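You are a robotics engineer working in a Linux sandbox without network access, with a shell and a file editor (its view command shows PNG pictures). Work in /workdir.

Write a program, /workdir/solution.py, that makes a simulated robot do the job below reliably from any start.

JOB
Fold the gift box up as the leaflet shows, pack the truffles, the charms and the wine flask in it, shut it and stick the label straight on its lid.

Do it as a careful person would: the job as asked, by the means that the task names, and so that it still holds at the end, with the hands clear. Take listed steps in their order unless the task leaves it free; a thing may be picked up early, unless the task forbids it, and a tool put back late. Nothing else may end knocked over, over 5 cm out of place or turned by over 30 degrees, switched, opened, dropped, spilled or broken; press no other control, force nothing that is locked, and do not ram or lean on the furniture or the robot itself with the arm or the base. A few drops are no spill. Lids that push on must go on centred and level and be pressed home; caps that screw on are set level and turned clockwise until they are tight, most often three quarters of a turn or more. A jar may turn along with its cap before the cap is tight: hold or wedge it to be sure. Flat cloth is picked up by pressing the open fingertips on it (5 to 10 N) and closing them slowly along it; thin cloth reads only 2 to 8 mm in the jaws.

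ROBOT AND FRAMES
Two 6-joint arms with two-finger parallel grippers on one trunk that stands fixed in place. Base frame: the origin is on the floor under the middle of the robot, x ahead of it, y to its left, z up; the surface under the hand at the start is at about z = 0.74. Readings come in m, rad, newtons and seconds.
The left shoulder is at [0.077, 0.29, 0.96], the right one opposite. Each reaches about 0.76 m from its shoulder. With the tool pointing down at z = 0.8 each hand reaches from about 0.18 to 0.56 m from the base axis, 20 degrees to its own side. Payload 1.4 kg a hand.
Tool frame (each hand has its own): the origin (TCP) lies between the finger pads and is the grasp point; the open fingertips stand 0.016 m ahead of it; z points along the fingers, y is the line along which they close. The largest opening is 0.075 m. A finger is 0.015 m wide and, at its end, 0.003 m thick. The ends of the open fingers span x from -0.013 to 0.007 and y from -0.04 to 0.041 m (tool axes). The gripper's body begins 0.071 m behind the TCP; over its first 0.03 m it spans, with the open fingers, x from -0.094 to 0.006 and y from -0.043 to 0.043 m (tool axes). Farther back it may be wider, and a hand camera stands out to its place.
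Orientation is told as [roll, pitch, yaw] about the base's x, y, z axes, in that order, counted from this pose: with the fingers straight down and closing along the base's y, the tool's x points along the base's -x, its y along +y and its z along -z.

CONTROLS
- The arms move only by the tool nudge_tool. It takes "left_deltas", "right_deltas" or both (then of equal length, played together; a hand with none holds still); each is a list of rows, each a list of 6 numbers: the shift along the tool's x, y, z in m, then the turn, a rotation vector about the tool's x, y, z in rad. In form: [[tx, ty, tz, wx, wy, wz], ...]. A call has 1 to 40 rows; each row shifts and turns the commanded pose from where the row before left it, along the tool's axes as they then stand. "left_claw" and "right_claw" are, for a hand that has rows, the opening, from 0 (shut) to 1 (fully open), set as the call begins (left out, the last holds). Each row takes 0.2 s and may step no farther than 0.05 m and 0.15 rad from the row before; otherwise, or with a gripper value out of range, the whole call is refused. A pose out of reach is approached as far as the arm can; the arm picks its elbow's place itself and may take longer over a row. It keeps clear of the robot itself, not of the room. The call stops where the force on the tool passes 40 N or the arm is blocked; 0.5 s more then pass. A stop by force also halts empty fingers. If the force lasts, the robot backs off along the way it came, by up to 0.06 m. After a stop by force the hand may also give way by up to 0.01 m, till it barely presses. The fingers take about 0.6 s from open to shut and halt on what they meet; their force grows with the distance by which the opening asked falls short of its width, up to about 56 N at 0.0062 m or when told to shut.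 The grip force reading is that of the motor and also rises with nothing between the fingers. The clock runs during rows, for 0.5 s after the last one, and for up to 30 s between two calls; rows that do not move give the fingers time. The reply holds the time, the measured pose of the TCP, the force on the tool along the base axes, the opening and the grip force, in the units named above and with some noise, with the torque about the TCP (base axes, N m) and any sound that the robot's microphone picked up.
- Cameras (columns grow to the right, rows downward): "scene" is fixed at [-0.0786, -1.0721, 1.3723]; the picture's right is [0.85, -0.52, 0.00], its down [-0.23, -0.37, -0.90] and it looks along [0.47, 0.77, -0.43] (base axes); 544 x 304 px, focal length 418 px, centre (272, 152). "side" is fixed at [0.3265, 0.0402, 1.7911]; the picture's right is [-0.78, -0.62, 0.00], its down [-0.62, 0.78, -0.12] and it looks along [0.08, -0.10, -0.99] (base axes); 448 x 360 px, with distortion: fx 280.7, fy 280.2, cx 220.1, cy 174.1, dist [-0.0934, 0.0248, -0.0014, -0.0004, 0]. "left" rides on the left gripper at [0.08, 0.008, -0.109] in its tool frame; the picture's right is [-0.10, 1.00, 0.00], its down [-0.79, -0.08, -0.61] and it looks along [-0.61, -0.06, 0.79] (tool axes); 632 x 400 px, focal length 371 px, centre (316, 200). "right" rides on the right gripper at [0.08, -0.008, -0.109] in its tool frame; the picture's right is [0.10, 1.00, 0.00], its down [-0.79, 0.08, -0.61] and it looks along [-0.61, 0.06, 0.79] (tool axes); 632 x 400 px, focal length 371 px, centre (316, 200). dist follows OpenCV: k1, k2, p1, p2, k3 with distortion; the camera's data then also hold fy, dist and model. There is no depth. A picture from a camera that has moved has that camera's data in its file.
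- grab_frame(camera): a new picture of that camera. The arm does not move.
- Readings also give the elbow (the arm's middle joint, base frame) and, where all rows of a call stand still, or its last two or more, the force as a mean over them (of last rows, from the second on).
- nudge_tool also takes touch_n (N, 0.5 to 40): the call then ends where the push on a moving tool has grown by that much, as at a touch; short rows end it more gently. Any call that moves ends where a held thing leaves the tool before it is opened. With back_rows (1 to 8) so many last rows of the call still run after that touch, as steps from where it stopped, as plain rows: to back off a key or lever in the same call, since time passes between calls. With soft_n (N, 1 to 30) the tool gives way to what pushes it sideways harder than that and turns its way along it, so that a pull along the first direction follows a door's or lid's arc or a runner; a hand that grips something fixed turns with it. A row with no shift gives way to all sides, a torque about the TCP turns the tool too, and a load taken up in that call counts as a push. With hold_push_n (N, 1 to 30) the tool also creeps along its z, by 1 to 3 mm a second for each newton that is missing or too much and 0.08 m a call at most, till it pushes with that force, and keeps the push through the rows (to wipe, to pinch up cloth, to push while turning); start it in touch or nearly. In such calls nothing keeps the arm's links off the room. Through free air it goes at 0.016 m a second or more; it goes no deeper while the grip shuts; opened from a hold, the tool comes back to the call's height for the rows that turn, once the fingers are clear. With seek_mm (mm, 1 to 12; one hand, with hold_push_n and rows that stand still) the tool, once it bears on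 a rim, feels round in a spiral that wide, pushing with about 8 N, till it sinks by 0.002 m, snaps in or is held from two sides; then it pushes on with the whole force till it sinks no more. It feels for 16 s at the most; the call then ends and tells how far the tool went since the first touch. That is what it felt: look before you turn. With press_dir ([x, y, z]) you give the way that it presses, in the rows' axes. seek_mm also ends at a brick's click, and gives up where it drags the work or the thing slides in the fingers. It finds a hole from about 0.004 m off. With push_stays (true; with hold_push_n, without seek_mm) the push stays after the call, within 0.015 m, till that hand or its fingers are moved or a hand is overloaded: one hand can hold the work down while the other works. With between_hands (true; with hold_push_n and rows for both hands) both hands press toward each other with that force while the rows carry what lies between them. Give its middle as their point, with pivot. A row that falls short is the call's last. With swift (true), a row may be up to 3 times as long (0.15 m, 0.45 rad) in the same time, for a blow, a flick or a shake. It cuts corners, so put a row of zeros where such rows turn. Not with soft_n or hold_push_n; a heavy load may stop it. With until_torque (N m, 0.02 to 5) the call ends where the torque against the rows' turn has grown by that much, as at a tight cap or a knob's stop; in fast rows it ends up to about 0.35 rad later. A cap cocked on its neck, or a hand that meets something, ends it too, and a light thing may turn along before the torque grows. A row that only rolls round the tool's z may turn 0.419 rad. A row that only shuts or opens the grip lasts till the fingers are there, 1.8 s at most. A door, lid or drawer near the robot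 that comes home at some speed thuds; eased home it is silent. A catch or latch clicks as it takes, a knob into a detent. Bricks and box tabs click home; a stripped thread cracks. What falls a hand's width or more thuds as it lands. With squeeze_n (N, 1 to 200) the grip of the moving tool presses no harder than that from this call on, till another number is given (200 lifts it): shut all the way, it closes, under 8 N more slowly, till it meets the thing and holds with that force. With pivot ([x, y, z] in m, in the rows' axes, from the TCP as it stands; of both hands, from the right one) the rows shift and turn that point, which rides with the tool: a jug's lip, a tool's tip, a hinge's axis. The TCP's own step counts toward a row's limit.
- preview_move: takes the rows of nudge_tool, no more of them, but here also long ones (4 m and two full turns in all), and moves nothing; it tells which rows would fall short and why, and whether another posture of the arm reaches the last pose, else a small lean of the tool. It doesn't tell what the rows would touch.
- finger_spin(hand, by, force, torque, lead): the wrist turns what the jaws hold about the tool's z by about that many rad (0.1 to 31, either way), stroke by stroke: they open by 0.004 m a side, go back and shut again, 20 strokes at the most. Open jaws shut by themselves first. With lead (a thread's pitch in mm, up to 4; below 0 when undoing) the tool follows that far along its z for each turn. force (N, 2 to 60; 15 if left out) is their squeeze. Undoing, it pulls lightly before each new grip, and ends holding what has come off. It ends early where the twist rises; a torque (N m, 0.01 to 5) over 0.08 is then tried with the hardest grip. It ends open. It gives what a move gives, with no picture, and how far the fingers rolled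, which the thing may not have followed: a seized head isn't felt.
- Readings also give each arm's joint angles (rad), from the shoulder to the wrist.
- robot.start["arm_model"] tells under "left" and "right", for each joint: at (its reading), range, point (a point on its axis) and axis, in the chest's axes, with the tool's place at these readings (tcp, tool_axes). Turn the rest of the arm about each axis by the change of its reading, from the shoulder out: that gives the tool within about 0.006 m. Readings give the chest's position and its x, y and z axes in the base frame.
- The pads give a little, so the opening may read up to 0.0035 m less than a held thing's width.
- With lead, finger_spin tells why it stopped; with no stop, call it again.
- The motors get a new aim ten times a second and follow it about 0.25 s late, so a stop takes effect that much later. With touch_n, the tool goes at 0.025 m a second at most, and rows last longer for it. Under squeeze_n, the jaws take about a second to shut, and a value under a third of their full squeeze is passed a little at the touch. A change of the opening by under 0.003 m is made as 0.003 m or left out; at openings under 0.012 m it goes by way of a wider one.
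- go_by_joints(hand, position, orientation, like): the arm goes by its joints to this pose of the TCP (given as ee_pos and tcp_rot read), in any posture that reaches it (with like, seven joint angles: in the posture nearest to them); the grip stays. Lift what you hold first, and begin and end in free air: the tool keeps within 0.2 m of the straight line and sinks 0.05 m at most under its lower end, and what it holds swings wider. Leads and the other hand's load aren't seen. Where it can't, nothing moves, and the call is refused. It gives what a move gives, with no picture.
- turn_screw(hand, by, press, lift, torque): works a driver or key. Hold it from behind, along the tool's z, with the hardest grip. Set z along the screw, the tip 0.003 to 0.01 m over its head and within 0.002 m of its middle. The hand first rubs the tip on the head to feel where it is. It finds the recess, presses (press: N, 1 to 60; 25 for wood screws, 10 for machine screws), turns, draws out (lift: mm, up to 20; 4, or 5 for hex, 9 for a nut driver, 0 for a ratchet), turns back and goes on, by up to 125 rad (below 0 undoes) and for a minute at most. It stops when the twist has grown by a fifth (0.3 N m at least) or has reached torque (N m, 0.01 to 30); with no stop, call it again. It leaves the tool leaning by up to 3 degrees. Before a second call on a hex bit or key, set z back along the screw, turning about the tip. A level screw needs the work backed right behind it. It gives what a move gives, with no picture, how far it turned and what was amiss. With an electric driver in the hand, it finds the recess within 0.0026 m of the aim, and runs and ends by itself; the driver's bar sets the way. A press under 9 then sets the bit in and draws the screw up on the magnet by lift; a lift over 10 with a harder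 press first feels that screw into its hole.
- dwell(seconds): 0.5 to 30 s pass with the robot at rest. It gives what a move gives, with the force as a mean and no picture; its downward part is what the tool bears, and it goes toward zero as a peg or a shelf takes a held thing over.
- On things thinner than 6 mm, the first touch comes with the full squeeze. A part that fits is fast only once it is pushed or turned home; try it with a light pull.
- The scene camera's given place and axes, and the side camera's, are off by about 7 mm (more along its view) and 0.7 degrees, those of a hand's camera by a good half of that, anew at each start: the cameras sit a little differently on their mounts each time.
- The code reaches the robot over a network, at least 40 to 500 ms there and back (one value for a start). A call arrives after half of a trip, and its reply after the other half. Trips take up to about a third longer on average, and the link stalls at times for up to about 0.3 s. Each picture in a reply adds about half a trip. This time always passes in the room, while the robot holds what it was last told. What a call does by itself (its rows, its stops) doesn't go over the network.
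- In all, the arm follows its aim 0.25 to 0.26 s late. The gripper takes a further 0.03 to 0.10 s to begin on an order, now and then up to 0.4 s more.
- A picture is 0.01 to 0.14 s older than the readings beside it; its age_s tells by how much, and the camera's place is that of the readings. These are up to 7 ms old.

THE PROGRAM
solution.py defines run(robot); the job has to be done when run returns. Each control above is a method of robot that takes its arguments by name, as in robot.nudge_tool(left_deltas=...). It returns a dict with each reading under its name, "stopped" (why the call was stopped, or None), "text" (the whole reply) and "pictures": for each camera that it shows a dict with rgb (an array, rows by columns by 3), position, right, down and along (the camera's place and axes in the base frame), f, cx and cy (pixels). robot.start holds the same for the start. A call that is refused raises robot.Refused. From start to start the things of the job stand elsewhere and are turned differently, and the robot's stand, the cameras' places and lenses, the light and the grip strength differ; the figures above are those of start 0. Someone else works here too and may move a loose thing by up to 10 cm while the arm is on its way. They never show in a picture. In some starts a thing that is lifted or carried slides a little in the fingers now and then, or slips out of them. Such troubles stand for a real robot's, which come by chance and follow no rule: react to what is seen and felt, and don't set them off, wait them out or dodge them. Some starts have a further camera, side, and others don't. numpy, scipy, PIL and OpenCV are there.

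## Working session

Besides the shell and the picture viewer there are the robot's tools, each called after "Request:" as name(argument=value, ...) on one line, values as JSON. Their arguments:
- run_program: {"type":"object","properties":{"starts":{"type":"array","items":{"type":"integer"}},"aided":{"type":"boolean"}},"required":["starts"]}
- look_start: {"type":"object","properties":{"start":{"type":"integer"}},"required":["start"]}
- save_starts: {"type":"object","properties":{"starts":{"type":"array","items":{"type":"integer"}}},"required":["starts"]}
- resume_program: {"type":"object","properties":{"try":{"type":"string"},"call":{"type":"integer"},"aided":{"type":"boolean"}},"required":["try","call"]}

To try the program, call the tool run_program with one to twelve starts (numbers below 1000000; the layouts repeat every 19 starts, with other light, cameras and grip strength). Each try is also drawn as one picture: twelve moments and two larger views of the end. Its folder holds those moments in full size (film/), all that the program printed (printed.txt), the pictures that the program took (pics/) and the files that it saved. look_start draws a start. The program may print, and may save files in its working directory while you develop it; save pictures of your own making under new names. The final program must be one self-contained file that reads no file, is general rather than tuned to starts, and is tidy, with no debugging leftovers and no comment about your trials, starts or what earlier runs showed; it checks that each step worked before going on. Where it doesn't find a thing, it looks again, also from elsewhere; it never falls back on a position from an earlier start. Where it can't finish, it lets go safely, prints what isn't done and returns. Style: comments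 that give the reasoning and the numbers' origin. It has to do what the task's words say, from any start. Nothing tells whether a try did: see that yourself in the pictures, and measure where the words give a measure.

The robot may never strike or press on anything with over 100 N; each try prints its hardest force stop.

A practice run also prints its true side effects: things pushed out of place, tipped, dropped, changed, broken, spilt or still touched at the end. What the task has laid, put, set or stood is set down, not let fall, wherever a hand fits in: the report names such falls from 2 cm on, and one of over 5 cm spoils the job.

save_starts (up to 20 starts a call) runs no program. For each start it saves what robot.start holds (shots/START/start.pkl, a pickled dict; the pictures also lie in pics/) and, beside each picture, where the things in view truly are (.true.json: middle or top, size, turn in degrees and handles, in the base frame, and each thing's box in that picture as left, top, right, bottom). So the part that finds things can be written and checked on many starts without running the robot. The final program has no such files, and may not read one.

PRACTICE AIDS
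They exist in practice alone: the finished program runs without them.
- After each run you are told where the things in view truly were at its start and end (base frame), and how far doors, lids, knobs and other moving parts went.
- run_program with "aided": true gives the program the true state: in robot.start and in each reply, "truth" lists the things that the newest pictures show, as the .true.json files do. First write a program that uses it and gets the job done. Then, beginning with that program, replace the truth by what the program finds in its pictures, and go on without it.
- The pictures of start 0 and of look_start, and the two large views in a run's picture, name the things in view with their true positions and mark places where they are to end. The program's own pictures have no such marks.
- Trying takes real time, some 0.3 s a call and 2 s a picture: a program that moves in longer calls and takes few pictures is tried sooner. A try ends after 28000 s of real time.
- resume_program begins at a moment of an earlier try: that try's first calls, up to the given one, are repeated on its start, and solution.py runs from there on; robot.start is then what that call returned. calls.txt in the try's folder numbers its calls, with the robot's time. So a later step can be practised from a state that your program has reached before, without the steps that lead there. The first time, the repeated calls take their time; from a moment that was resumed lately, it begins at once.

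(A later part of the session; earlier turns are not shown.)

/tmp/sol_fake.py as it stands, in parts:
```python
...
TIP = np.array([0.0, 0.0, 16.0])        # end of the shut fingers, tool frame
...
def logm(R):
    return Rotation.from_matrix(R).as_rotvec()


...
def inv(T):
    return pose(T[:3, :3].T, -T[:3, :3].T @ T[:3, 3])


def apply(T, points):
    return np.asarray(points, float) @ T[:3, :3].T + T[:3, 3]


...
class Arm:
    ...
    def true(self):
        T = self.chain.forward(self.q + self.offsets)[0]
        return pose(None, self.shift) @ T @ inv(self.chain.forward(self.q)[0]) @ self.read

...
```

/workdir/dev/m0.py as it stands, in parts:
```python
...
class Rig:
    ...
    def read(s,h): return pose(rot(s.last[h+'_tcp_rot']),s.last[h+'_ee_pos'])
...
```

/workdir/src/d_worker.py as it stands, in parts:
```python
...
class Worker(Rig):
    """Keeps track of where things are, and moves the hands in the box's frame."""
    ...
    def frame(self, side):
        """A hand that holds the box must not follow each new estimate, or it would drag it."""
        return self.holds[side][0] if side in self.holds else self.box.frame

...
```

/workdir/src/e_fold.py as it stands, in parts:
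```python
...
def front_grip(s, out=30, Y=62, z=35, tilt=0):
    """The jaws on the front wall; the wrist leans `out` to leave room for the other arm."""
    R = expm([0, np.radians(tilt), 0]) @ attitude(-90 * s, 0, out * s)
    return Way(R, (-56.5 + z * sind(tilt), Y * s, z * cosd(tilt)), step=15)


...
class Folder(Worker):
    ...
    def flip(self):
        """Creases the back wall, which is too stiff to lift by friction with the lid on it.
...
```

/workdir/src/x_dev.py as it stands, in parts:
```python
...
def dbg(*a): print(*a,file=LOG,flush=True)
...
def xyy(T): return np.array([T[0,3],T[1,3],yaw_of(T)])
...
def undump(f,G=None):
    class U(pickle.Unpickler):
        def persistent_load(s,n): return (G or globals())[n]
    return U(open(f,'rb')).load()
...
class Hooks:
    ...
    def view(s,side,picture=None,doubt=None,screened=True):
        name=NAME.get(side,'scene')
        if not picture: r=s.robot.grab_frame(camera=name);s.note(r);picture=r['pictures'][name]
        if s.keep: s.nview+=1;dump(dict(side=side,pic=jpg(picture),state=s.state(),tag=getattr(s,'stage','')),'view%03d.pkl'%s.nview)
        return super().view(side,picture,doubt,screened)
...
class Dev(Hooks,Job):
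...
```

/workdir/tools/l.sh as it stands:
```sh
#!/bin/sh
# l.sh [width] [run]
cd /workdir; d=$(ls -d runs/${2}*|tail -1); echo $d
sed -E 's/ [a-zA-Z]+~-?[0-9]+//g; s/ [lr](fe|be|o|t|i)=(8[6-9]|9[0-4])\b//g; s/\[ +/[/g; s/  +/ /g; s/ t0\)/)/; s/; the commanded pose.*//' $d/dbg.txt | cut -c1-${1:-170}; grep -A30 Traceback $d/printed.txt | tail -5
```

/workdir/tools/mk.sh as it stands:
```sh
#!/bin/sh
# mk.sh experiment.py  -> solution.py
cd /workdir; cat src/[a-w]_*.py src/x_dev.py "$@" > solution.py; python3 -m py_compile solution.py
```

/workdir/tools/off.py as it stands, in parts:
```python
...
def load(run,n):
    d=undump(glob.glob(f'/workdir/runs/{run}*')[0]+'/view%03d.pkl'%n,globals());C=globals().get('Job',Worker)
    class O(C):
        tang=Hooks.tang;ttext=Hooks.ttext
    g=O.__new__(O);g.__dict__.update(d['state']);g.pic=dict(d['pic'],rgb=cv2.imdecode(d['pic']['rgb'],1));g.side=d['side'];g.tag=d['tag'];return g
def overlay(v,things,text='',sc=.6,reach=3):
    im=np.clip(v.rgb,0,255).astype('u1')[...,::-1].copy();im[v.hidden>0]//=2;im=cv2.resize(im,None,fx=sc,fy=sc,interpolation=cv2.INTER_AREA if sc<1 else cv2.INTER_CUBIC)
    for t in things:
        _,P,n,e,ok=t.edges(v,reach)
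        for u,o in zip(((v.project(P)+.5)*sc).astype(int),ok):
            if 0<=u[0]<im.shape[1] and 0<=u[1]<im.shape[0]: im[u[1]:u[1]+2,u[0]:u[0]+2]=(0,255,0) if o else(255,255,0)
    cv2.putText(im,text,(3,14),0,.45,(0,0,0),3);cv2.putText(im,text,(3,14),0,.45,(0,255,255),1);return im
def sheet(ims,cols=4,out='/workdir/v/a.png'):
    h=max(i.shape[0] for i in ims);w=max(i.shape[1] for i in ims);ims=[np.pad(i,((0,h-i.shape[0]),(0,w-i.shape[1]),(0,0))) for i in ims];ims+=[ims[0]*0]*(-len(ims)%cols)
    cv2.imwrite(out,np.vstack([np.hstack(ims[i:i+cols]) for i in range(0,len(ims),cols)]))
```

Request:
run_program(starts=[57,60,61,66,68,74], aided=true)

```text
start 57: the program ran to its end; ended at 889 s after 407 calls; force stops 0; side effects: none; picture: runs/105_start57/film.png
truly, at the start (base frame, m): gift box middle [0.431, -0.088, 0.741], turned -102.0 degrees; truffles middle [0.476, 0.268, 0.753], turned -105.0 degrees; gift box inside top [0.435, -0.089, 0.743], turned -102.0 degrees; charms middle [0.394, 0.29, 0.753], turned -105.0 degrees; wine flask middle [0.558, 0.246, 0.755], turned -15.0 degrees; label middle [0.502, -0.408, 0.815], turned -110.0 degrees; gift box right front ear middle [0.319, -0.182, 0.741], turned to -0.0 degrees (shut 90.0, open 0.0); gift box front wall middle [0.341, -0.069, 0.741], turned to 0.0 degrees (shut 90.0, open 0.0); gift box right outer wall middle [0.404, -0.214, 0.741], turned to -0.0 degrees (shut 90.0, open 0.0); gift box right wall top middle [0.396, -0.252, 0.741], turned to 0.0 degrees (shut 90.0, open 0.0); gift box left front ear middle [0.366, 0.043, 0.741], turned to -0.0 degrees (shut 90.0, open 0.0); gift box right inner wall middle [0.388, -0.29, 0.741], turned to 0.0 degrees (shut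 90.0, open 0.0); gift box left inner wall middle [0.474, 0.114, 0.741], turned to 0.0 degrees (shut 90.0, open 0.0); gift box left wall top middle [0.466, 0.076, 0.741], turned to 0.0 degrees (shut 90.0, open 0.0); gift box right back ear middle [0.496, -0.219, 0.741], turned to 0.0 degrees (shut 90.0, open 0.0); gift box left outer wall middle [0.458, 0.038, 0.741], turned to -0.0 degrees (shut 90.0, open 0.0)
truly, at the end (base frame, m): gift box middle [0.308, -0.002, 0.741], turned -80.0 degrees; truffles middle [0.309, 0.007, 0.751], turned -80.0 degrees; gift box inside top [0.312, -0.001, 0.743], turned -80.0 degrees; charms middle [0.311, -0.004, 0.768], turned -80.0 degrees; wine flask middle [0.31, 0.0, 0.786], turned 10.0 degrees; label middle [0.314, -0.019, 0.813], turned -80.0 degrees; gift tray middle [0.476, 0.268, 0.746], turned -105.0 degrees; gift box right wall top middle [0.325, -0.09, 0.812], turned to 93.0 degrees (shut 90.0, open 0.0); gift box left wall top middle [0.292, 0.087, 0.812], turned to 91.1 degrees (shut 90.0, open 0.0); gift box right outer wall middle [0.325, -0.094, 0.777], turned to 89.6 degrees (shut 90.0, open 0.0); gift box left back ear middle [0.322, 0.093, 0.775], turned to 89.5 degrees (shut 90.0, open 0.0); gift box right inner wall middle [0.324, -0.087, 0.777], turned to 86.4 degrees (shut 90.0, open 0.0); gift box right lid wing middle [0.325, -0.082, 0.784], turned to 89.2 degrees (shut 90.0, open 0.0); gift box left outer wall middle [0.291, 0.09, 0.777], turned to 89.6 degrees (shut 90.0, open 0.0); gift box left lid wing middle [0.295, 0.08, 0.784], turned to 89.2 degrees (shut 90.0, open 0.0); gift box left inner wall middle [0.292, 0.083, 0.777], turned to 88.3 degrees (shut 90.0, open 0.0)
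truly, parts that move: gift box right front ear turns from 90 (shut) to 0 (open) degrees: -0 at the start, -27.9 to 143.4 on the way, 89.5 at the end; gift box front wall turns from 90 (shut) to 0 (open) degrees: 0 at the start, -51.5 to 147.2 on the way, 89.3 at the end; gift box right outer wall turns from 90 (shut) to 0 (open) degrees: -0 at the start, -4.2 to 90.4 on the way, 89.6 at the end; gift box right wall top turns from 90 (shut) to 0 (open) degrees: 0 at the start, 0 to 98.8 on the way, 93 at the end; gift box left front ear turns from 90 (shut) to 0 (open) degrees: -0 at the start, -27.9 to 145.7 on the way, 89.5 at the end; gift box right inner wall turns from 90 (shut) to 0 (open) degrees: 0 at the start, -0.1 to 109 on the way, 86.4 at the end; gift box left inner wall turns from 90 (shut) to 0 (open) degrees: 0 at the start, 0 to 111.3 on the way, 88.3 at the end; gift box left wall top turns from 90 (shut) to 0 (open) degrees: 0 at the start, 0 to 94.3 on the way, 91.1 at the end

start 60: the program ran to its end; ended at 845 s after 404 calls; force stops 0; side effects: none; picture: runs/105_start60/film.png
truly, at the start (base frame, m): gift box middle [0.29, -0.083, 0.741], turned -113.0 degrees; truffles middle [0.336, 0.305, 0.753], turned 82.0 degrees; gift box inside top [0.293, -0.084, 0.743], turned -113.0 degrees; charms middle [0.42, 0.292, 0.753], turned 82.0 degrees; wine flask middle [0.252, 0.317, 0.755], turned 172.0 degrees; label middle [0.331, -0.458, 0.815], turned -71.0 degrees; gift box back wall middle [0.375, -0.118, 0.741], turned to -0.0 degrees (shut 90.0, open 0.0); gift box right back ear middle [0.328, -0.224, 0.741], turned to 0.0 degrees (shut 90.0, open 0.0); gift box right outer wall middle [0.239, -0.202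, 0.741], turned to -0.0 degrees (shut 90.0, open 0.0); gift box front wall middle [0.205, -0.047, 0.741], turned to 0.0 degrees (shut 90.0, open 0.0); gift box left inner wall middle [0.37, 0.107, 0.741], turned to 0.0 degrees (shut 90.0, open 0.0); gift box right wall top middle [0.224, -0.237, 0.741], turned to 0.0 degrees (shut 90.0, open 0.0); gift box left wall top middle [0.355, 0.072, 0.741], turned to 0.0 degrees (shut 90.0, open 0.0); gift box left front ear middle [0.251, 0.059, 0.741], turned to -0.0 degrees (shut 90.0, open 0.0); gift box lid middle [0.458, -0.154, 0.741], turned to -0.0 degrees (shut 90.0, open 0.0); gift box right front ear middle [0.161, -0.154, 0.741], turned to -0.0 degrees (shut 90.0, open 0.0)
truly, at the end (base frame, m): gift box middle [0.34, 0.018, 0.741], turned -69.0 degrees; truffles middle [0.339, 0.026, 0.751], turned 111.0 degrees; gift box inside top [0.344, 0.02, 0.743], turned -69.0 degrees; charms middle [0.344, 0.017, 0.768], turned 111.0 degrees; wine flask middle [0.348, 0.007, 0.786], turned -159.0 degrees; label middle [0.35, 0.002, 0.812], turned -70.0 degrees; gift tray middle [0.336, 0.305, 0.746], turned 82.0 degrees; label feeder middle [0.372, -0.444, 0.777], turned -71.0 degrees; gift box left wall top middle [0.308, 0.103, 0.812], turned to 92.0 degrees (shut 90.0, open 0.0); gift box left back ear middle [0.337, 0.114, 0.775], turned to 89.5 degrees (shut 90.0, open 0.0); gift box left outer wall middle [0.307, 0.106, 0.777], turned to 89.6 degrees (shut 90.0, open 0.0); gift box left lid wing middle [0.313, 0.096, 0.784], turned to 89.2 degrees (shut 90.0, open 0.0); gift box left inner wall middle [0.31, 0.099, 0.777], turned to 87.4 degrees (shut 90.0, open 0.0); gift box left front ear middle [0.279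, 0.091, 0.776], turned to 89.5 degrees (shut 90.0, open 0.0); gift box right wall top middle [0.372, -0.066, 0.812], turned to 93.0 degrees (shut 90.0, open 0.0); gift box right front ear middle [0.343, -0.077, 0.776], turned to 89.5 degrees (shut 90.0, open 0.0)
truly, parts that move: gift box back wall turns from 90 (shut) to 0 (open) degrees: -0 at the start, -0.1 to 139.8 on the way, 91 at the end; gift box right back ear turns from 90 (shut) to 0 (open) degrees: 0 at the start, -2.1 to 144.8 on the way, 89.5 at the end; gift box right outer wall turns from 90 (shut) to 0 (open) degrees: -0 at the start, -3.9 to 90.3 on the way, 89.6 at the end; gift box front wall turns from 90 (shut) to 0 (open) degrees: 0 at the start, -47.8 to 146.6 on the way, 89.4 at the end; gift box left inner wall turns from 90 (shut) to 0 (open) degrees: 0 at the start, 0 to 111.2 on the way, 87.4 at the end; gift box right wall top turns from 90 (shut) to 0 (open) degrees: 0 at the start, 0 to 99.6 on the way, 93 at the end; gift box left wall top turns from 90 (shut) to 0 (open) degrees: 0 at the start, 0 to 94.8 on the way, 92 at the end; gift box left front ear turns from 90 (shut) to 0 (open) degrees: -0 at the start, -22.8 to 147.3 on the way, 89.5 at the end

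start 61: the program ran to its end; ended at 111 s after 57 calls; force stops 0; side effects: none; picture: runs/105_start61/film.png
truly, at the start (base frame, m): gift box middle [0.351, -0.128, 0.741], turned -65.0 degrees; truffles middle [0.426, 0.174, 0.753], turned -98.0 degrees; gift box inside top [0.355, -0.126, 0.743], turned -65.0 degrees; charms middle [0.342, 0.186, 0.753], turned -98.0 degrees; wine flask middle [0.51, 0.162, 0.755], turned -8.0 degrees; label middle [0.375, -0.527, 0.815], turned -105.0 degrees; gift box left inner wall middle [0.263, 0.059, 0.741], turned to 0.0 degrees (shut 90.0, open 0.0); gift box left wall top middle [0.28, 0.024, 0.741], turned to 0.0 degrees (shut 90.0, open 0.0); gift box right front ear middle [0.318, -0.271, 0.741], turned to -0.0 degrees (shut 90.0, open 0.0); gift box left outer wall middle [0.296, -0.011, 0.741], turned to -0.0 degrees (shut 90.0, open 0.0); gift box front wall middle [0.268, -0.167, 0.741], turned to 0.0 degrees (shut 90.0, open 0.0); gift box right outer wall middle [0.406, -0.245, 0.741], turned to -0.0 degrees (shut 90.0, open 0.0); gift box right wall top middle [0.422, -0.28, 0.741], turned to 0.0 degrees (shut 90.0, open 0.0); gift box left back ear middle [0.384, 0.015, 0.741], turned to 0.0 degrees (shut 90.0, open 0.0); gift box left front ear middle [0.22, -0.062, 0.741], turned to -0.0 degrees (shut 90.0, open 0.0); gift box right inner wall middle [0.439, -0.314, 0.741], turned to 0.0 degrees (shut 90.0, open 0.0)
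truly, at the end (base frame, m): gift box middle [0.357, -0.134, 0.742], turned -61.0 degrees; truffles middle [0.426, 0.175, 0.753], turned -98.0 degrees; gift box inside top [0.36, -0.132, 0.743], turned -61.0 degrees; charms middle [0.342, 0.187, 0.753], turned -98.0 degrees; wine flask middle [0.51, 0.163, 0.755], turned -8.0 degrees; label middle [0.375, -0.527, 0.815], turned -105.0 degrees; gift box right inner wall middle [0.455, -0.315, 0.742], turned to -0.0 degrees (shut 90.0, open 0.0); gift box right wall top middle [0.437, -0.281, 0.742], turned to 0.1 degrees (shut 90.0, open 0.0); gift box right front ear middle [0.332, -0.278, 0.742], turned to 0.4 degrees (shut 90.0, open 0.0); gift box right outer wall middle [0.418, -0.247, 0.742], turned to -0.0 degrees (shut 90.0, open 0.0); label feeder middle [0.417, -0.538, 0.777], turned -105.0 degrees; gift box right back ear middle [0.491, -0.191, 0.742], turned to 0.0 degrees (shut 90.0, open 0.0); gift tray middle [0.426, 0.176, 0.746], turned -98.0 degrees; gift box front wall middle [0.276, -0.178, 0.742], turned to 0.0 degrees (shut 90.0, open 0.0); gift box back wall middle [0.437, -0.09, 0.742], turned to -0.0 degrees (shut 90.0, open 0.0); door lever middle [0.039, 0.472, 1.021], turned to -0.0 degrees (shut 0.0, open 40.0)
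truly, parts that move: gift box left inner wall turns from 90 (shut) to 0 (open) degrees: 0 at the start, 0 to 0 on the way, 0 at the end; gift box left wall top turns from 90 (shut) to 0 (open) degrees: 0 at the start, 0 to 0 on the way, 0 at the end; gift box right front ear turns from 90 (shut) to 0 (open) degrees: -0 at the start, -0 to 0.4 on the way, 0.4 at the end; gift box left outer wall turns from 90 (shut) to 0 (open) degrees: -0 at the start, -0 to -0 on the way, 0 at the end; gift box front wall turns from 90 (shut) to 0 (open) degrees: 0 at the start, 0 to 0 on the way, 0 at the end; gift box right outer wall turns from 90 (shut) to 0 (open) degrees: -0 at the start, -0 to -0 on the way, -0 at the end; gift box right wall top turns from 90 (shut) to 0 (open) degrees: 0 at the start, 0 to 0.1 on the way, 0.1 at the end; gift box left back ear turns from 90 (shut) to 0 (open) degrees: 0 at the start, 0 to 0.1 on the way, 0.1 at the end
STOP raising the front and back walls raising the front wall: a place is out of the right arm's reach

start 66: the program ran to its end; ended at 180 s after 80 calls; force stops 2, the hardest at 49 N; side effects: gift box front is still touched; picture: runs/105_start66/film.png
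truly, at the start (base frame, m): gift box middle [0.432, -0.109, 0.741], turned -71.0 degrees; truffles middle [0.419, 0.245, 0.753], turned -94.0 degrees; gift box inside top [0.436, -0.108, 0.743], turned -71.0 degrees; charms middle [0.335, 0.251, 0.753], turned -94.0 degrees; wine flask middle [0.504, 0.239, 0.755], turned -4.0 degrees; label middle [0.365, -0.444, 0.815], turned -109.0 degrees; gift box front wall middle [0.345, -0.139, 0.741], turned to 0.0 degrees (shut 90.0, open 0.0); gift box left inner wall middle [0.364, 0.085, 0.741], turned to 0.0 degrees (shut 90.0, open 0.0); gift box right front ear middle [0.384, -0.248, 0.741], turned to -0.0 degrees (shut 90.0, open 0.0); gift box left wall top middle [0.377, 0.049, 0.741], turned to 0.0 degrees (shut 90.0, open 0.0); gift box left outer wall middle [0.39, 0.013, 0.741], turned to -0.0 degrees (shut 90.0, open 0.0); gift box right outer wall middle [0.475, -0.231, 0.741], turned to -0.0 degrees (shut 90.0, open 0.0); gift box left front ear middle [0.309, -0.03, 0.741], turned to -0.0 degrees (shut 90.0, open 0.0); gift tray middle [0.419, 0.245, 0.746], turned -94.0 degrees; gift box right wall top middle [0.487, -0.268, 0.741], turned to 0.0 degrees (shut 90.0, open 0.0); gift box left back ear middle [0.48, 0.029, 0.741], turned to 0.0 degrees (shut 90.0, open 0.0)
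truly, at the end (base frame, m): gift box middle [0.331, -0.082, 0.742], turned -91.0 degrees; truffles middle [0.419, 0.245, 0.753], turned -94.0 degrees; gift box inside top [0.335, -0.082, 0.743], turned -91.0 degrees; charms middle [0.335, 0.251, 0.753], turned -94.0 degrees; wine flask middle [0.504, 0.239, 0.755], turned -4.0 degrees; label middle [0.365, -0.444, 0.815], turned -109.0 degrees; gift box front wall middle [0.272, -0.081, 0.777], turned to 86.6 degrees (shut 90.0, open 0.0); gift box right front ear middle [0.27, -0.196, 0.776], turned to 0.0 degrees (shut 90.0, open 0.0); gift box right outer wall middle [0.329, -0.211, 0.742], turned to 0.3 degrees (shut 90.0, open 0.0); gift box right wall top middle [0.328, -0.249, 0.742], turned to -0.1 degrees (shut 90.0, open 0.0); gift box back wall middle [0.419, -0.083, 0.758], turned to 28.6 degrees (shut 90.0, open 0.0); gift box right back ear middle [0.415, -0.198, 0.758], turned to 0.2 degrees (shut 90.0, open 0.0); gift box left front ear middle [0.274, 0.035, 0.776], turned to -0.5 degrees (shut 90.0, open 0.0); gift box right inner wall middle [0.327, -0.288, 0.742], turned to -0.1 degrees (shut 90.0, open 0.0); gift box left outer wall middle [0.333, 0.047, 0.742], turned to 0.4 degrees (shut 90.0, open 0.0); gift box left lid wing middle [0.499, 0.024, 0.802], turned to 1.3 degrees (shut 90.0, open 0.0)
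truly, parts that move: gift box front wall turns from 90 (shut) to 0 (open) degrees: 0 at the start, 0 to 86.8 on the way, 86.6 at the end; gift box left inner wall turns from 90 (shut) to 0 (open) degrees: 0 at the start, -0.1 to 0 on the way, -0.1 at the end; gift box right front ear turns from 90 (shut) to 0 (open) degrees: -0 at the start, -0 to 0.1 on the way, 0 at the end; gift box left wall top turns from 90 (shut) to 0 (open) degrees: 0 at the start, -0.1 to 0 on the way, -0.1 at the end; gift box left outer wall turns from 90 (shut) to 0 (open) degrees: -0 at the start, -0 to 2.4 on the way, 0.4 at the end; gift box right outer wall turns from 90 (shut) to 0 (open) degrees: -0 at the start, -0 to 0.4 on the way, 0.3 at the end; gift box left front ear turns from 90 (shut) to 0 (open) degrees: -0 at the start, -0.5 to 1.1 on the way, -0.5 at the end; gift box right wall top turns from 90 (shut) to 0 (open) degrees: 0 at the start, -0.1 to 0 on the way, -0.1 at the end
STOP raising the front and back walls stopped in row 3 (right hand): the force on the tool passed its limit at 49 N (the readings are from after the stop); the commanded pose is now the measured one

start 68: the program ran to its end; ended at 844 s after 376 calls; force stops 3, the hardest at 47 N; side effects: none; picture: runs/105_start68/film.png
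truly, at the start (base frame, m): gift box middle [0.414, -0.034, 0.741], turned -122.0 degrees; truffles middle [0.423, 0.36, 0.753], turned -98.0 degrees; gift box inside top [0.418, -0.036, 0.743], turned -122.0 degrees; charms middle [0.339, 0.372, 0.753], turned -98.0 degrees; wine flask middle [0.507, 0.347, 0.755], turned -8.0 degrees; label middle [0.447, -0.316, 0.815], turned -121.0 degrees; label feeder middle [0.484, -0.338, 0.777], turned -121.0 degrees; gift box right inner wall middle [0.307, -0.21, 0.741], turned to 0.0 degrees (shut 90.0, open 0.0); gift tray middle [0.423, 0.36, 0.746], turned -98.0 degrees; gift box right wall top middle [0.327, -0.177, 0.741], turned to 0.0 degrees (shut 90.0, open 0.0); gift box right back ear middle [0.431, -0.18, 0.741], turned to 0.0 degrees (shut 90.0, open 0.0); gift box right outer wall middle [0.347, -0.144, 0.741], turned to -0.0 degrees (shut 90.0, open 0.0); gift box right lid wing middle [0.513, -0.222, 0.741], turned to 0.0 degrees (shut 90.0, open 0.0); gift box right front ear middle [0.277, -0.085, 0.741], turned to -0.0 degrees (shut 90.0, open 0.0); gift box back wall middle [0.493, -0.083, 0.741], turned to -0.0 degrees (shut 90.0, open 0.0)
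truly, at the end (base frame, m): gift box middle [0.26, 0.114, 0.741], turned -57.0 degrees; truffles middle [0.265, 0.128, 0.751], turned -57.0 degrees; gift box inside top [0.264, 0.117, 0.743], turned -57.0 degrees; charms middle [0.274, 0.119, 0.768], turned -58.0 degrees; wine flask middle [0.239, 0.102, 0.766], turned 158.0 degrees; label middle [0.447, -0.316, 0.815], turned -121.0 degrees; gift box left lid wing middle [0.236, 0.2, 0.866], turned to 83.1 degrees (shut 90.0, open 0.0); gift box tuck flap middle [0.275, 0.124, 0.926], turned to 79.5 degrees (shut 90.0, open 0.0); gift box left wall top middle [0.211, 0.19, 0.813], turned to 89.3 degrees (shut 90.0, open 0.0); gift box lid middle [0.304, 0.143, 0.867], turned to 1.8 degrees (shut 90.0, open 0.0); gift box left outer wall middle [0.21, 0.193, 0.777], turned to 89.6 degrees (shut 90.0, open 0.0); gift box left inner wall middle [0.213, 0.187, 0.778], turned to 90.2 degrees (shut 90.0, open 0.0); gift box left back ear middle [0.237, 0.207, 0.775], turned to 89.5 degrees (shut 90.0, open 0.0); gift box left front ear middle [0.185, 0.173, 0.776], turned to 89.5 degrees (shut 90.0, open 0.0); gift box back wall middle [0.307, 0.145, 0.777], turned to 91.1 degrees (shut 90.0, open 0.0); gift box front wall middle [0.213, 0.084, 0.777], turned to 89.4 degrees (shut 90.0, open 0.0)
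truly, parts that move: gift box right inner wall turns from 90 (shut) to 0 (open) degrees: 0 at the start, -2.5 to 110.1 on the way, 86.4 at the end; gift box right wall top turns from 90 (shut) to 0 (open) degrees: 0 at the start, -2.8 to 99.3 on the way, 94.9 at the end; gift box right back ear turns from 90 (shut) to 0 (open) degrees: 0 at the start, -2.6 to 142.9 on the way, 89.5 at the end; gift box right outer wall turns from 90 (shut) to 0 (open) degrees: -0 at the start, -6.4 to 90.4 on the way, 89.6 at the end; gift box right lid wing turns from 90 (shut) to 0 (open) degrees: 0 at the start, -1.4 to 147 on the way, 84.1 at the end; gift box right front ear turns from 90 (shut) to 0 (open) degrees: -0 at the start, -31.4 to 140.9 on the way, 89.5 at the end; gift box back wall turns from 90 (shut) to 0 (open) degrees: -0 at the start, -0 to 140.2 on the way, 91.1 at the end; gift box left front ear turns from 90 (shut) to 0 (open) degrees: -0 at the start, -30.3 to 145.4 on the way, 89.5 at the end
STOP shutting the box shutting the lid: stopped in row 12 (left hand): the force on the tool passed its limit at 47 N (the readings are from after the stop); the commanded pose is now the measured one

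start 74: the program ran to its end; ended at 150 s after 81 calls; force stops 2, the hardest at 44 N; side effects: gift box front is still touched; picture: runs/105_start74/film.png
truly, at the start (base frame, m): gift box middle [0.463, -0.119, 0.741], turned -99.0 degrees; truffles middle [0.468, 0.218, 0.753], turned -67.0 degrees; gift box inside top [0.467, -0.12, 0.743], turned -99.0 degrees; charms middle [0.39, 0.184, 0.753], turned -67.0 degrees; wine flask middle [0.547, 0.251, 0.755], turned 23.0 degrees; label middle [0.402, -0.514, 0.815], turned -127.0 degrees; gift box left front ear middle [0.391, 0.009, 0.741], turned to -0.0 degrees (shut 90.0, open 0.0); gift box right front ear middle [0.355, -0.219, 0.741], turned to -0.0 degrees (shut 90.0, open 0.0); gift box front wall middle [0.372, -0.105, 0.741], turned to 0.0 degrees (shut 90.0, open 0.0); gift box left inner wall middle [0.495, 0.085, 0.741], turned to 0.0 degrees (shut 90.0, open 0.0); gift tray middle [0.468, 0.218, 0.746], turned -67.0 degrees; gift box left wall top middle [0.489, 0.047, 0.741], turned to 0.0 degrees (shut 90.0, open 0.0); gift box left outer wall middle [0.483, 0.008, 0.741], turned to -0.0 degrees (shut 90.0, open 0.0); gift box right outer wall middle [0.443, -0.247, 0.741], turned to -0.0 degrees (shut 90.0, open 0.0); gift box right wall top middle [0.437, -0.285, 0.741], turned to 0.0 degrees (shut 90.0, open 0.0); gift box right inner wall middle [0.431, -0.323, 0.741], turned to 0.0 degrees (shut 90.0, open 0.0)
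truly, at the end (base frame, m): gift box middle [0.282, -0.152, 0.781], turned -84.0 degrees; truffles middle [0.467, 0.219, 0.753], turned -67.0 degrees; gift box inside top [0.278, -0.152, 0.782], turned -84.0 degrees; charms middle [0.389, 0.186, 0.753], turned -67.0 degrees; wine flask middle [0.546, 0.251, 0.755], turned 22.0 degrees; label middle [0.402, -0.514, 0.815], turned -127.0 degrees; gift box right front ear middle [0.336, -0.262, 0.778], turned to 2.9 degrees (shut 90.0, open 0.0); gift box right lid wing middle [0.318, -0.256, 0.741], turned to 2.0 degrees (shut 90.0, open 0.0); gift box right outer wall middle [0.296, -0.28, 0.778], turned to -2.2 degrees (shut 90.0, open 0.0); gift box front wall middle [0.324, -0.148, 0.783], turned to -133.2 degrees (shut 90.0, open 0.0); gift box lid middle [0.307, -0.148, 0.744], turned to 76.9 degrees (shut 90.0, open 0.0); gift box right back ear middle [0.253, -0.27, 0.776], turned to -6.4 degrees (shut 90.0, open 0.0); gift box right wall top middle [0.301, -0.319, 0.777], turned to -0.0 degrees (shut 90.0, open 0.0); gift box back wall middle [0.245, -0.155, 0.779], turned to 138.3 degrees (shut 90.0, open 0.0); gift box tuck flap middle [0.393, -0.139, 0.744], turned to 0.0 degrees (shut 90.0, open 0.0); gift box right inner wall middle [0.305, -0.356, 0.777], turned to -0.0 degrees (shut 90.0, open 0.0)
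truly, parts that move: gift box left front ear turns from 90 (shut) to 0 (open) degrees: -0 at the start, -0 to -0 on the way, 0 at the end; gift box right front ear turns from 90 (shut) to 0 (open) degrees: -0 at the start, -0 to 3.5 on the way, 2.9 at the end; gift box front wall turns from 90 (shut) to 0 (open) degrees: 0 at the start, -133.2 to 89.4 on the way, -133.2 at the end; gift box left inner wall turns from 90 (shut) to 0 (open) degrees: 0 at the start, 0 to 0 on the way, -0 at the end; gift box left wall top turns from 90 (shut) to 0 (open) degrees: 0 at the start, 0 to 0 on the way, -0 at the end; gift box left outer wall turns from 90 (shut) to 0 (open) degrees: -0 at the start, -0.3 to 1 on the way, -0.3 at the end; gift box right outer wall turns from 90 (shut) to 0 (open) degrees: -0 at the start, -2.7 to 0.6 on the way, -2.2 at the end; gift box right wall top turns from 90 (shut) to 0 (open) degrees: 0 at the start, 0 to 0 on the way, -0 at the end
STOP raising the front and back walls stopped in row 6 (left hand): the force on the tool passed its limit at 44 N (the readings are from after the stop); the commanded pose is now the measured one
```

```bash
cd /workdir; for s in 61 66 74; do tools/l.sh 150 105_start$s | grep -v "settle off" | tail -14; done; tools/l.sh 140 105_start68 | grep -v "settle off\|look" | sed -n '/SAVED s5/,$p'
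```

```text
runs/105_start61
53 cal t box e(-4.4 -4.2 y-0.5) [0.5 0.9 -0.8 0.6 0.7 4.6] [-0.9 -0.8 0.9 0.6 -0.6 0.3]
68 survey tray e(-2.6 -4.8 y-1.1) eeder e(-9.8 -4.9 y-0.3)
SAVED s1 call 35 t=68
 look R v22 q0.99 e(-4.5 -5.1 y-0.4) sh [0.0 -0.6 0.7]
87 c39 make_room R | b=30 box(356 -130 y25)
 look R v24 q0.99 e(-4.4 -5.1 y-0.2) sh [0.2 0.4 0.7]
104 c48 make_room R | b=30 box(357 -134 y29)
107 c35 lift_front TROUBLE a place is out of the right arm's reach | box(357 -134 y29)
110 c55 lift_front TROUBLE a place is out of the right arm's reach | box(357 -134 y29)
111 c56 lift_front TROUBLE a place is out of the right arm's reach | box(357 -134 y29)
STOP raising the front and back walls raising the front wall: a place is out of the right arm's reach
runs/105_start66
60 cal t box e(4.8 7.1 y0.8) [-0.8 1.3 -1.4 1.7 1.3 -3.0] [0.8 -0.7 0.6 -2.3 -0.2 5.5]
82 survey tray e(-3.0 11.6 y0.8) eeder e(6.2 9.3 y1.6)
SAVED s1 call 38 t=82
 look R v24 q0.98 e(4.8 6.4 y0.8) sh [-1.0 -0.7 0.5]
88 c42 make_room R | box(432 -109 y19)
 look L v26 q0.99 e(5.3 6.9 y0.4) sh [1.5 -0.1 0.6]
123 c38 lift_front | box(438 -111 y21)
133 c60 carry R | F=79 box(350 -76 y-2)
 look L v28 q0.97 e(3.2 6.6 y0.6) sh [-0.6 -0.9 -0.5]
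 !! stopped in row 29 (right hand): the force on the tool passed its limit at 45 N (the readings are from after the stop)
178 c66 flip TROUBLE stopped in row 29 (right hand): the force on the tool passed its limit at 45 N (the readings are from after the stop)
 !! stopped in row 3 (right hand): the force on the tool passed its limit at 49 N (the readings are from after the stop)
STOP raising the front and back walls stopped in row 3 (right hand): the force on the tool passed its limit at 49 N (the readings are from after the s
51 cal t box e(-0.4 1.5 y0.4) [0.1 0.7 -0.5 0.9 1.9 1.5] [1.1 -1.1 1.1 -1.7 1.2 -1.7]
64 survey tray e(-30.0 -6.3 y0.1) eeder e(1.8 0.2 y1.0)
SAVED s1 call 35 t=64
 look L v22 q0.98 e(-0.3 2.0 y0.4) sh [-0.3 -0.9 2.1]
70 c39 make_room L | box(463 -119 y-9)
 look R v24 q0.97 e(-0.4 1.3 y0.4) sh [-0.7 -0.2 -0.7]
99 c35 lift_front | box(463 -119 y-9)
110 c57 carry L | F=82 box(350 -158 y3 t1)
 look R v26 q0.99 e(-0.8 0.1 y0.7) sh [-1.2 1.6 1.5]
 look L v28 q0.99 e(-0.2 1.0 y-0.1) sh [1.2 0.3 0.2]
 !! stopped in row 7 (left hand): the force on the tool passed its limit at 40 N (the readings are from after the stop)
142 c71 flip TROUBLE stopped in row 7 (left hand): the force on the tool passed its limit at 40 N (the readings are from after the stop)
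 !! stopped in row 6 (left hand): the force on the tool passed its limit at 44 N (the readings are from after the stop)
STOP raising the front and back walls stopped in row 6 (left hand): the force on the tool passed its limit at 44 N (the readings are from after the st
SAVED s5 call 228 t=517
522 c228 carry L | B=89 F=89 box(362 -2 y26)
 item v60 ffles e(-9.6 8.8 y0.6)
 inbox True v62 [0.75, 1.0, 72.0]
569 c233 pack_item truffles | B=89 F=89 box(363 -3 y27)
 item v67 harms e(-10.7 11.0 y0.8)
 inbox True v69 [0.81, 0.81, 52.0]
609 c253 pack_item charms | B=89 F=89 box(366 -2 y28)
 item v74 flask e(-9.7 2.2 y0.9)
 inbox True v76 [0.89, 1.0, 40.0]
649 c273 pack_item wine flask | B=89 F=89 box(368 -2 y29)
SAVED s6 call 293 t=649
672 c300 carry L | B=89 F=89 box(343 3 y10)
701 c305 fold_wing R | box(343 4 y10)
743 c321 fold_wing L | box(343 4 y10)
762 c328 fold_tuck | box(343 4 y9)
 !! stopped in row 12 (left hand): the force on the tool passed its limit at 43 N (the readings are from after the stop)
787 c343 close_lid TROUBLE stopped in row 12 (left hand): the force on the tool passed its limit at 43 N (the readings are from after the st
 nomatch v91 0.24
 !! stopped in row 12 (left hand): the force on the tool passed its limit at 46 N (the readings are from after the stop)
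811 c354 close_lid TROUBLE stopped in row 12 (left hand): the force on the tool passed its limit at 46 N (the readings are from after the st
 nomatch v95 0.34
 !! left hand out of reach, approached as far as the arm can: row 15 (row 15: the arm would meet the robot's body; short by 0.007 m and 0.05
 !! stopped in row 12 (left hand): the force on the tool passed its limit at 47 N (the readings are from after the stop)
834 c365 close_lid TROUBLE stopped in row 12 (left hand): the force on the tool passed its limit at 47 N (the readings are from after the st
 nomatch v99 0.29
STOP shutting the box shutting the lid: stopped in row 12 (left hand): the force on the tool passed its limit at 47 N (the readings are from
```

```bash
cd /workdir && for s in 66 74; do grep -n "stopped" runs/105_start$s/calls.txt | cut -c1-110; done; tail -22 runs/105_start66/calls.txt | head -18 | cut -c1-100; sed -n '/TROUBLE/p' runs/105_start{66,74}/dbg.txt | sed 's/.*|//' ; sed -n '/fold_tuck/,/TROUBLE/p' runs/105_start68/dbg.txt | sed 's/stopped in.*|/|/' | cut -c1-200; sed -n '344,350p' runs/105_start68/calls.txt | cut -c1-120; python3 - <<'E'
import cv2,glob,numpy as np
ims=[cv2.imread(sorted(glob.glob(f'/workdir/runs/105_start{s}/film/*'))[k]) for s,k in((66,11),(74,11),(68,11))]
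print([i.shape for i in ims],sorted(glob.glob('/workdir/runs/105_start66/film/*'))[-4:])
cv2.imwrite('/workdir/v/a.png',np.hstack([cv2.resize(i,(400,int(400*ims[0].shape[0]/ims[0].shape[1]))) for i in ims]))
E
```

```text
59 123.5 s grab_frame
60 124.1 s grab_frame
61 129.7 s nudge_tool
62 133.3 s nudge_tool
63 134.6 s nudge_tool
64 138.8 s nudge_tool
65 139.2 s grab_frame
66 139.8 s grab_frame
67 142.5 s nudge_tool
68 144.4 s nudge_tool
69 145.7 s nudge_tool
70 151.3 s nudge_tool
71 153.0 s nudge_tool
72 154.7 s nudge_tool
73 156.4 s nudge_tool
74 158.1 s nudge_tool
75 159.3 s nudge_tool
76 162.7 s nudge_tool
 B=29 F=84 box(330 -83 y-1 t0)
 B~116 F=-27 b=100 box(440 -153 y6 t117)
762 c328 fold_tuck  | B~89 F~90 L~-15 T~52 lbe~90 lfe~90 li~87 lo~90 lt~92 lw~83 rbe~90 rfe~90 ri~86 ro~90 rt~93 rw~84 box(343 4 y9 t0)
    look L v89 q0.99  e(-2.7 4.3 y2.4) ri+4 rt-3 rw+6 lw+7 sh [-3.6 -1.6  1.1]
   !! stopped in row 12 (left hand): the force on the tool passed its limit at 43 N (the readings are from after the stop); the commanded pose is now the measured one
787 c343 close_lid  TROUBLE | B=90 F~90 L=8 T=96 lbe=90 lfe=90 li=88 lo=90 lt=92 lw=84 rbe~90 rfe~90 ri~86 ro~90 rt~93 rw=84 box(328 -2 y12 t3)
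344 776.4 s nudge_tool
345 779.6 s nudge_tool
346 783.8 s nudge_tool
347 786.8 s nudge_tool
348 789.0 s nudge_tool
349 792.0 s nudge_tool
350 792.3 s grab_frame
[(400, 640, 3), (400, 640, 3), (400, 640, 3)] ['/workdir/runs/105_start66/film/08_116s.png', '/workdir/runs/105_start66/film/09_124s.png', '/workdir/runs/105_start66/film/10_151s.png', '/workdir/runs/105_start66/film/11_180s.png']
```

View /workdir/v/a.png

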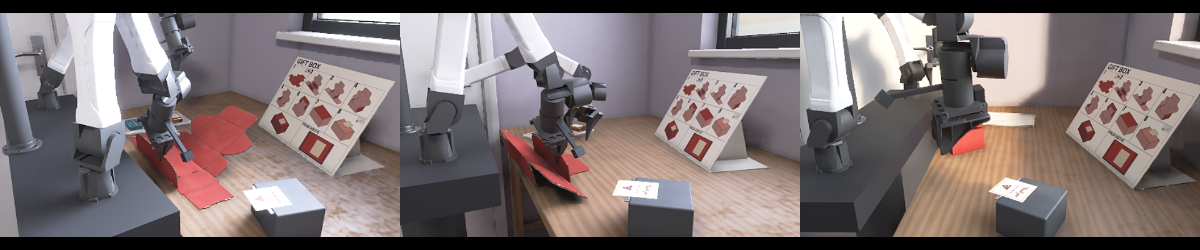

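```bash
cd /workdir && cat > dev/k1.py <<'E'

def run(robot):
    t=robot.start['time_s'];n,c=('66',66) if t<142 and robot.start['left_ee_pos'][1]>.03 else ('74',71)
    g=robot.g=Dev(robot,'105_start%s/c%d'%(n,c),c);g.watch=g.split=('flip',)
    try: g.flip()
    except Trouble as t: print('STOP',str(t)[:60])
E
sed -n '70,73p' runs/105_start74/calls.txt; python3 - <<'E'
import sys;sys.path.insert(0,'/workdir/tools')
from off import *
for n,c in (('66',66),('74',71)):
    d=undump(f'/workdir/runs/105_start{n}/c{c}.pkl',globals());print(d['now'],d['arm'][1].read[:3,3],xyy(d['box'].frame),xyy(d['holds'][-1][0]),d['arm'][-1].shift,d['arm'][1].shift,d['arm'][-1].width)
E
```

```text
70 127.0 s grab_frame
71 127.1 s grab_frame
72 129.4 s nudge_tool
73 131.0 s nudge_tool
138.8 [287.5  82.8 899.8] [353.2 -69.4  -1.4] [322.6 -63.9  -0.7] [-1.0 -0.7 -1.0] [-0.6 -0.9 -0.5] 2.5
126.9 [308.9  -9.1 904.7] [ 348.8 -155.0    3.9] [ 348.2 -156.9    3.7] [-1.2  1.6  1.5] [1.2 0.3 0.2] 2.1
```

```bash
cd /workdir && python3 - <<'E'
import sys;sys.path.insert(0,'/workdir/tools')
from off import *
for c in (60,66):
    d=undump(f'/workdir/runs/105_start66/c{c}.pkl',globals());A=d['arm'][-1];F=inv(d['box'].frame)
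    print(apply(F@A.true(),TIP),apply(F,A.way.p),A.felt,A.width,np.degrees(logm((F@A.true())[:3,:3]@front_grip(-1).R.T)),d['box'].angles)
    print({k:(v['centre'],v.get('now')) for k,v in d['truth'].items() if 'front wall' in k})
ims=[]
for n in (26,28):
    g=load('105_start66',n);v=Worker.view(g,g.side,g.pic);ims.append(overlay(v,[g.box],str(n),.7))
sheet(ims,2)
E
```

```text
[-74.1 -43.9  43.2] [-74.5 -56.3  33.3] [-7.4 -2.9 20.7] 2.5 [  3.6 -19.4   0.0] {'front': np.float64(68.74247449889565)}
{'gift box front wall': ([0.374, -0.136, 0.774], 69.6)}
[-68.6 -47.3  42.0] [-86.4 -57.9  35.0] [-1.0 -0.5 21.8] 2.5 [ 2.7 -4.2  0.8] {'front': np.float64(83.52847316138717)}
{'gift box front wall': ([0.289, -0.074, 0.776], 82.9)}
```

View /workdir/v/a.png

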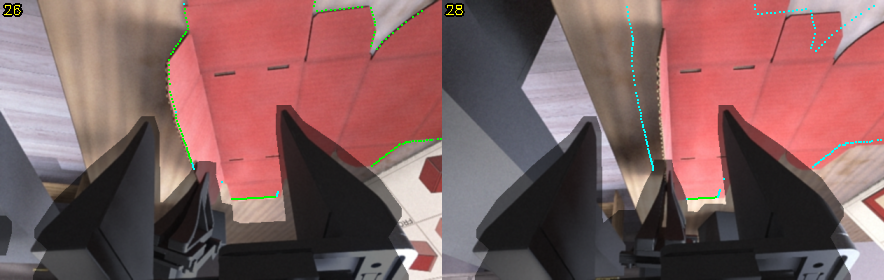

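```bash
cd /workdir && cat > tools/grips.py <<'E'
import sys,re;sys.path.insert(0,'/workdir/tools')
from off import *
for d in sorted(sum([glob.glob(f'/workdir/runs/{r}*') for r in sys.argv[2:]],[])):
    for c,n in re.findall(r' c(\d+) (%s)'%sys.argv[1],open(d+'/dbg.txt').read()):
        s=undump(f'{d}/c{c}.pkl',globals())
        for h,(F,w) in s['holds'].items():
            A=s['arm'][h];print(d[-11:],c,n,'LR'[h<0],(apply(inv(F)@A.true(),TIP)-w.p).round(),A.felt.round(),'w%.0f'%A.width,'box',(apply(inv(F),s['box'].frame[:3,3])[:2]).round())
E
python3 tools/grips.py 'carry|flip' 105 | awk '$2<110'
```

```text
105_start57 57 carry L [-8.0 -2.0  0.0] [ 0.0 -0.0  1.0] w2 box [ 0.0 -1.0]
105_start57 71 flip R [ 0.0 -1.0 -1.0] [0.0 1.0 5.0] w2 box [1.0 2.0]
105_start57 100 carry R [-1.0 -2.0 -1.0] [-3.0 -2.0 11.0] w2 box [-1.0  5.0]
105_start60 66 carry L [-8.0 -2.0 -0.0] [-1.0  0.0  1.0] w2 box [-0.0 -1.0]
105_start60 80 flip R [-1.0  1.0 -1.0] [-2.0 -1.0  7.0] w2 box [1.0 2.0]
105_start60 109 carry R [ 1.0 -2.0 -1.0] [-1.0 -1.0  9.0] w2 box [2.0 3.0]
105_start66 60 carry R [-8.0 12.0  8.0] [-7.0 -3.0 21.0] w2 box [ 6.0 -4.0]
105_start66 66 flip R [18.0 10.0  7.0] [-1.0 -0.0 22.0] w2 box [31.0 -5.0]
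105_start68 57 carry L [-7.0 -4.0 -0.0] [ 0.0 -1.0  0.0] w2 box [ 1.0 -0.0]
105_start68 70 flip R [-0.0 -1.0 -0.0] [-0.0 -1.0  9.0] w2 box [1.0 3.0]
105_start68 99 carry R [ 0.0 -1.0 -1.0] [-1.0 -2.0  5.0] w2 box [2.0 9.0]
105_start74 57 carry L [-7.0 -2.0 -1.0] [ 1.0 -1.0 -0.0] w2 box [-0.0 -1.0]
105_start74 71 flip R [-0.0 -2.0  0.0] [-1.0  1.0  8.0] w2 box [1.0 2.0]
```

```bash
cd /workdir && cat > dev/k1.py <<'E'

def run(robot):
    g=robot.g=Dev(robot,'105_start74/c71',71);g.watch=g.split=('flip',)
    try: g.flip()
    except Trouble as t: print('STOP',str(t)[:60])
E
tools/mk.sh dev/k1.py
```

```text
(no output)
```

Request:
resume_program(try="105_start74", call=71, aided=true)

```text
start 74: the program ran to its end; ended at 153 s after 26 calls; force stops 1, the hardest at 57 N; side effects: gift box front is still touched; picture: runs/106_start74/film.png
truly, at the start (base frame, m): gift box middle [0.463, -0.119, 0.741], turned -99.0 degrees; truffles middle [0.468, 0.218, 0.753], turned -67.0 degrees; gift box inside top [0.467, -0.12, 0.743], turned -99.0 degrees; charms middle [0.39, 0.184, 0.753], turned -67.0 degrees; wine flask middle [0.547, 0.251, 0.755], turned 23.0 degrees; label middle [0.402, -0.514, 0.815], turned -127.0 degrees; gift box left front ear middle [0.391, 0.009, 0.741], turned to -0.0 degrees (shut 90.0, open 0.0); gift box right front ear middle [0.355, -0.219, 0.741], turned to -0.0 degrees (shut 90.0, open 0.0); gift box front wall middle [0.372, -0.105, 0.741], turned to 0.0 degrees (shut 90.0, open 0.0); gift box left inner wall middle [0.495, 0.085, 0.741], turned to 0.0 degrees (shut 90.0, open 0.0); gift tray middle [0.468, 0.218, 0.746], turned -67.0 degrees; gift box left wall top middle [0.489, 0.047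, 0.741], turned to 0.0 degrees (shut 90.0, open 0.0); gift box left outer wall middle [0.483, 0.008, 0.741], turned to -0.0 degrees (shut 90.0, open 0.0); gift box right outer wall middle [0.443, -0.247, 0.741], turned to -0.0 degrees (shut 90.0, open 0.0); gift box right wall top middle [0.437, -0.285, 0.741], turned to 0.0 degrees (shut 90.0, open 0.0); gift box right inner wall middle [0.431, -0.323, 0.741], turned to 0.0 degrees (shut 90.0, open 0.0)
truly, at the end (base frame, m): gift box middle [0.439, -0.152, 0.792], turned -84.0 degrees; truffles middle [0.467, 0.219, 0.753], turned -68.0 degrees; gift box inside top [0.438, -0.152, 0.788], turned -84.0 degrees; charms middle [0.389, 0.186, 0.753], turned -67.0 degrees; wine flask middle [0.546, 0.251, 0.755], turned 22.0 degrees; label middle [0.402, -0.514, 0.815], turned -127.0 degrees; gift box right front ear middle [0.478, -0.264, 0.876], turned to 0.0 degrees (shut 90.0, open 0.0); gift box left wall top middle [0.42, 0.014, 0.793], turned to -0.0 degrees (shut 90.0, open 0.0); gift box left back ear middle [0.434, -0.037, 0.742], turned to -0.1 degrees (shut 90.0, open 0.0); gift box left inner wall middle [0.415, 0.052, 0.793], turned to -0.0 degrees (shut 90.0, open 0.0); gift box left outer wall middle [0.424, -0.024, 0.793], turned to -0.3 degrees (shut 90.0, open 0.0); gift box front wall middle [0.465, -0.15, 0.878], turned to -26.8 degrees (shut 90.0, open 0.0); gift box left lid wing middle [0.526, -0.033, 0.743], turned to 1.2 degrees (shut 90.0, open 0.0); gift box right outer wall middle [0.453, -0.281, 0.792], turned to -0.3 degrees (shut 90.0, open 0.0); gift box left front ear middle [0.452, -0.035, 0.877], turned to 0.0 degrees (shut 90.0, open 0.0); gift box right wall top middle [0.457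, -0.319, 0.792], turned to -0.0 degrees (shut 90.0, open 0.0)
truly, parts that move: gift box left front ear turns from 90 (shut) to 0 (open) degrees: -0 at the start, -0 to -0 on the way, 0 at the end; gift box right front ear turns from 90 (shut) to 0 (open) degrees: -0 at the start, -0 to -0 on the way, 0 at the end; gift box front wall turns from 90 (shut) to 0 (open) degrees: 0 at the start, -26.9 to 89.4 on the way, -26.8 at the end; gift box left inner wall turns from 90 (shut) to 0 (open) degrees: 0 at the start, 0 to 0 on the way, -0 at the end; gift box left wall top turns from 90 (shut) to 0 (open) degrees: 0 at the start, 0 to 0 on the way, -0 at the end; gift box left outer wall turns from 90 (shut) to 0 (open) degrees: -0 at the start, -0.3 to 2.5 on the way, -0.3 at the end; gift box right outer wall turns from 90 (shut) to 0 (open) degrees: -0 at the start, -0.3 to 0.5 on the way, -0.3 at the end; gift box right wall top turns from 90 (shut) to 0 (open) degrees: 0 at the start, 0 to 0 on the way, -0 at the end
STOP stopped in row 5 (left hand): the force on the tool passed i
```

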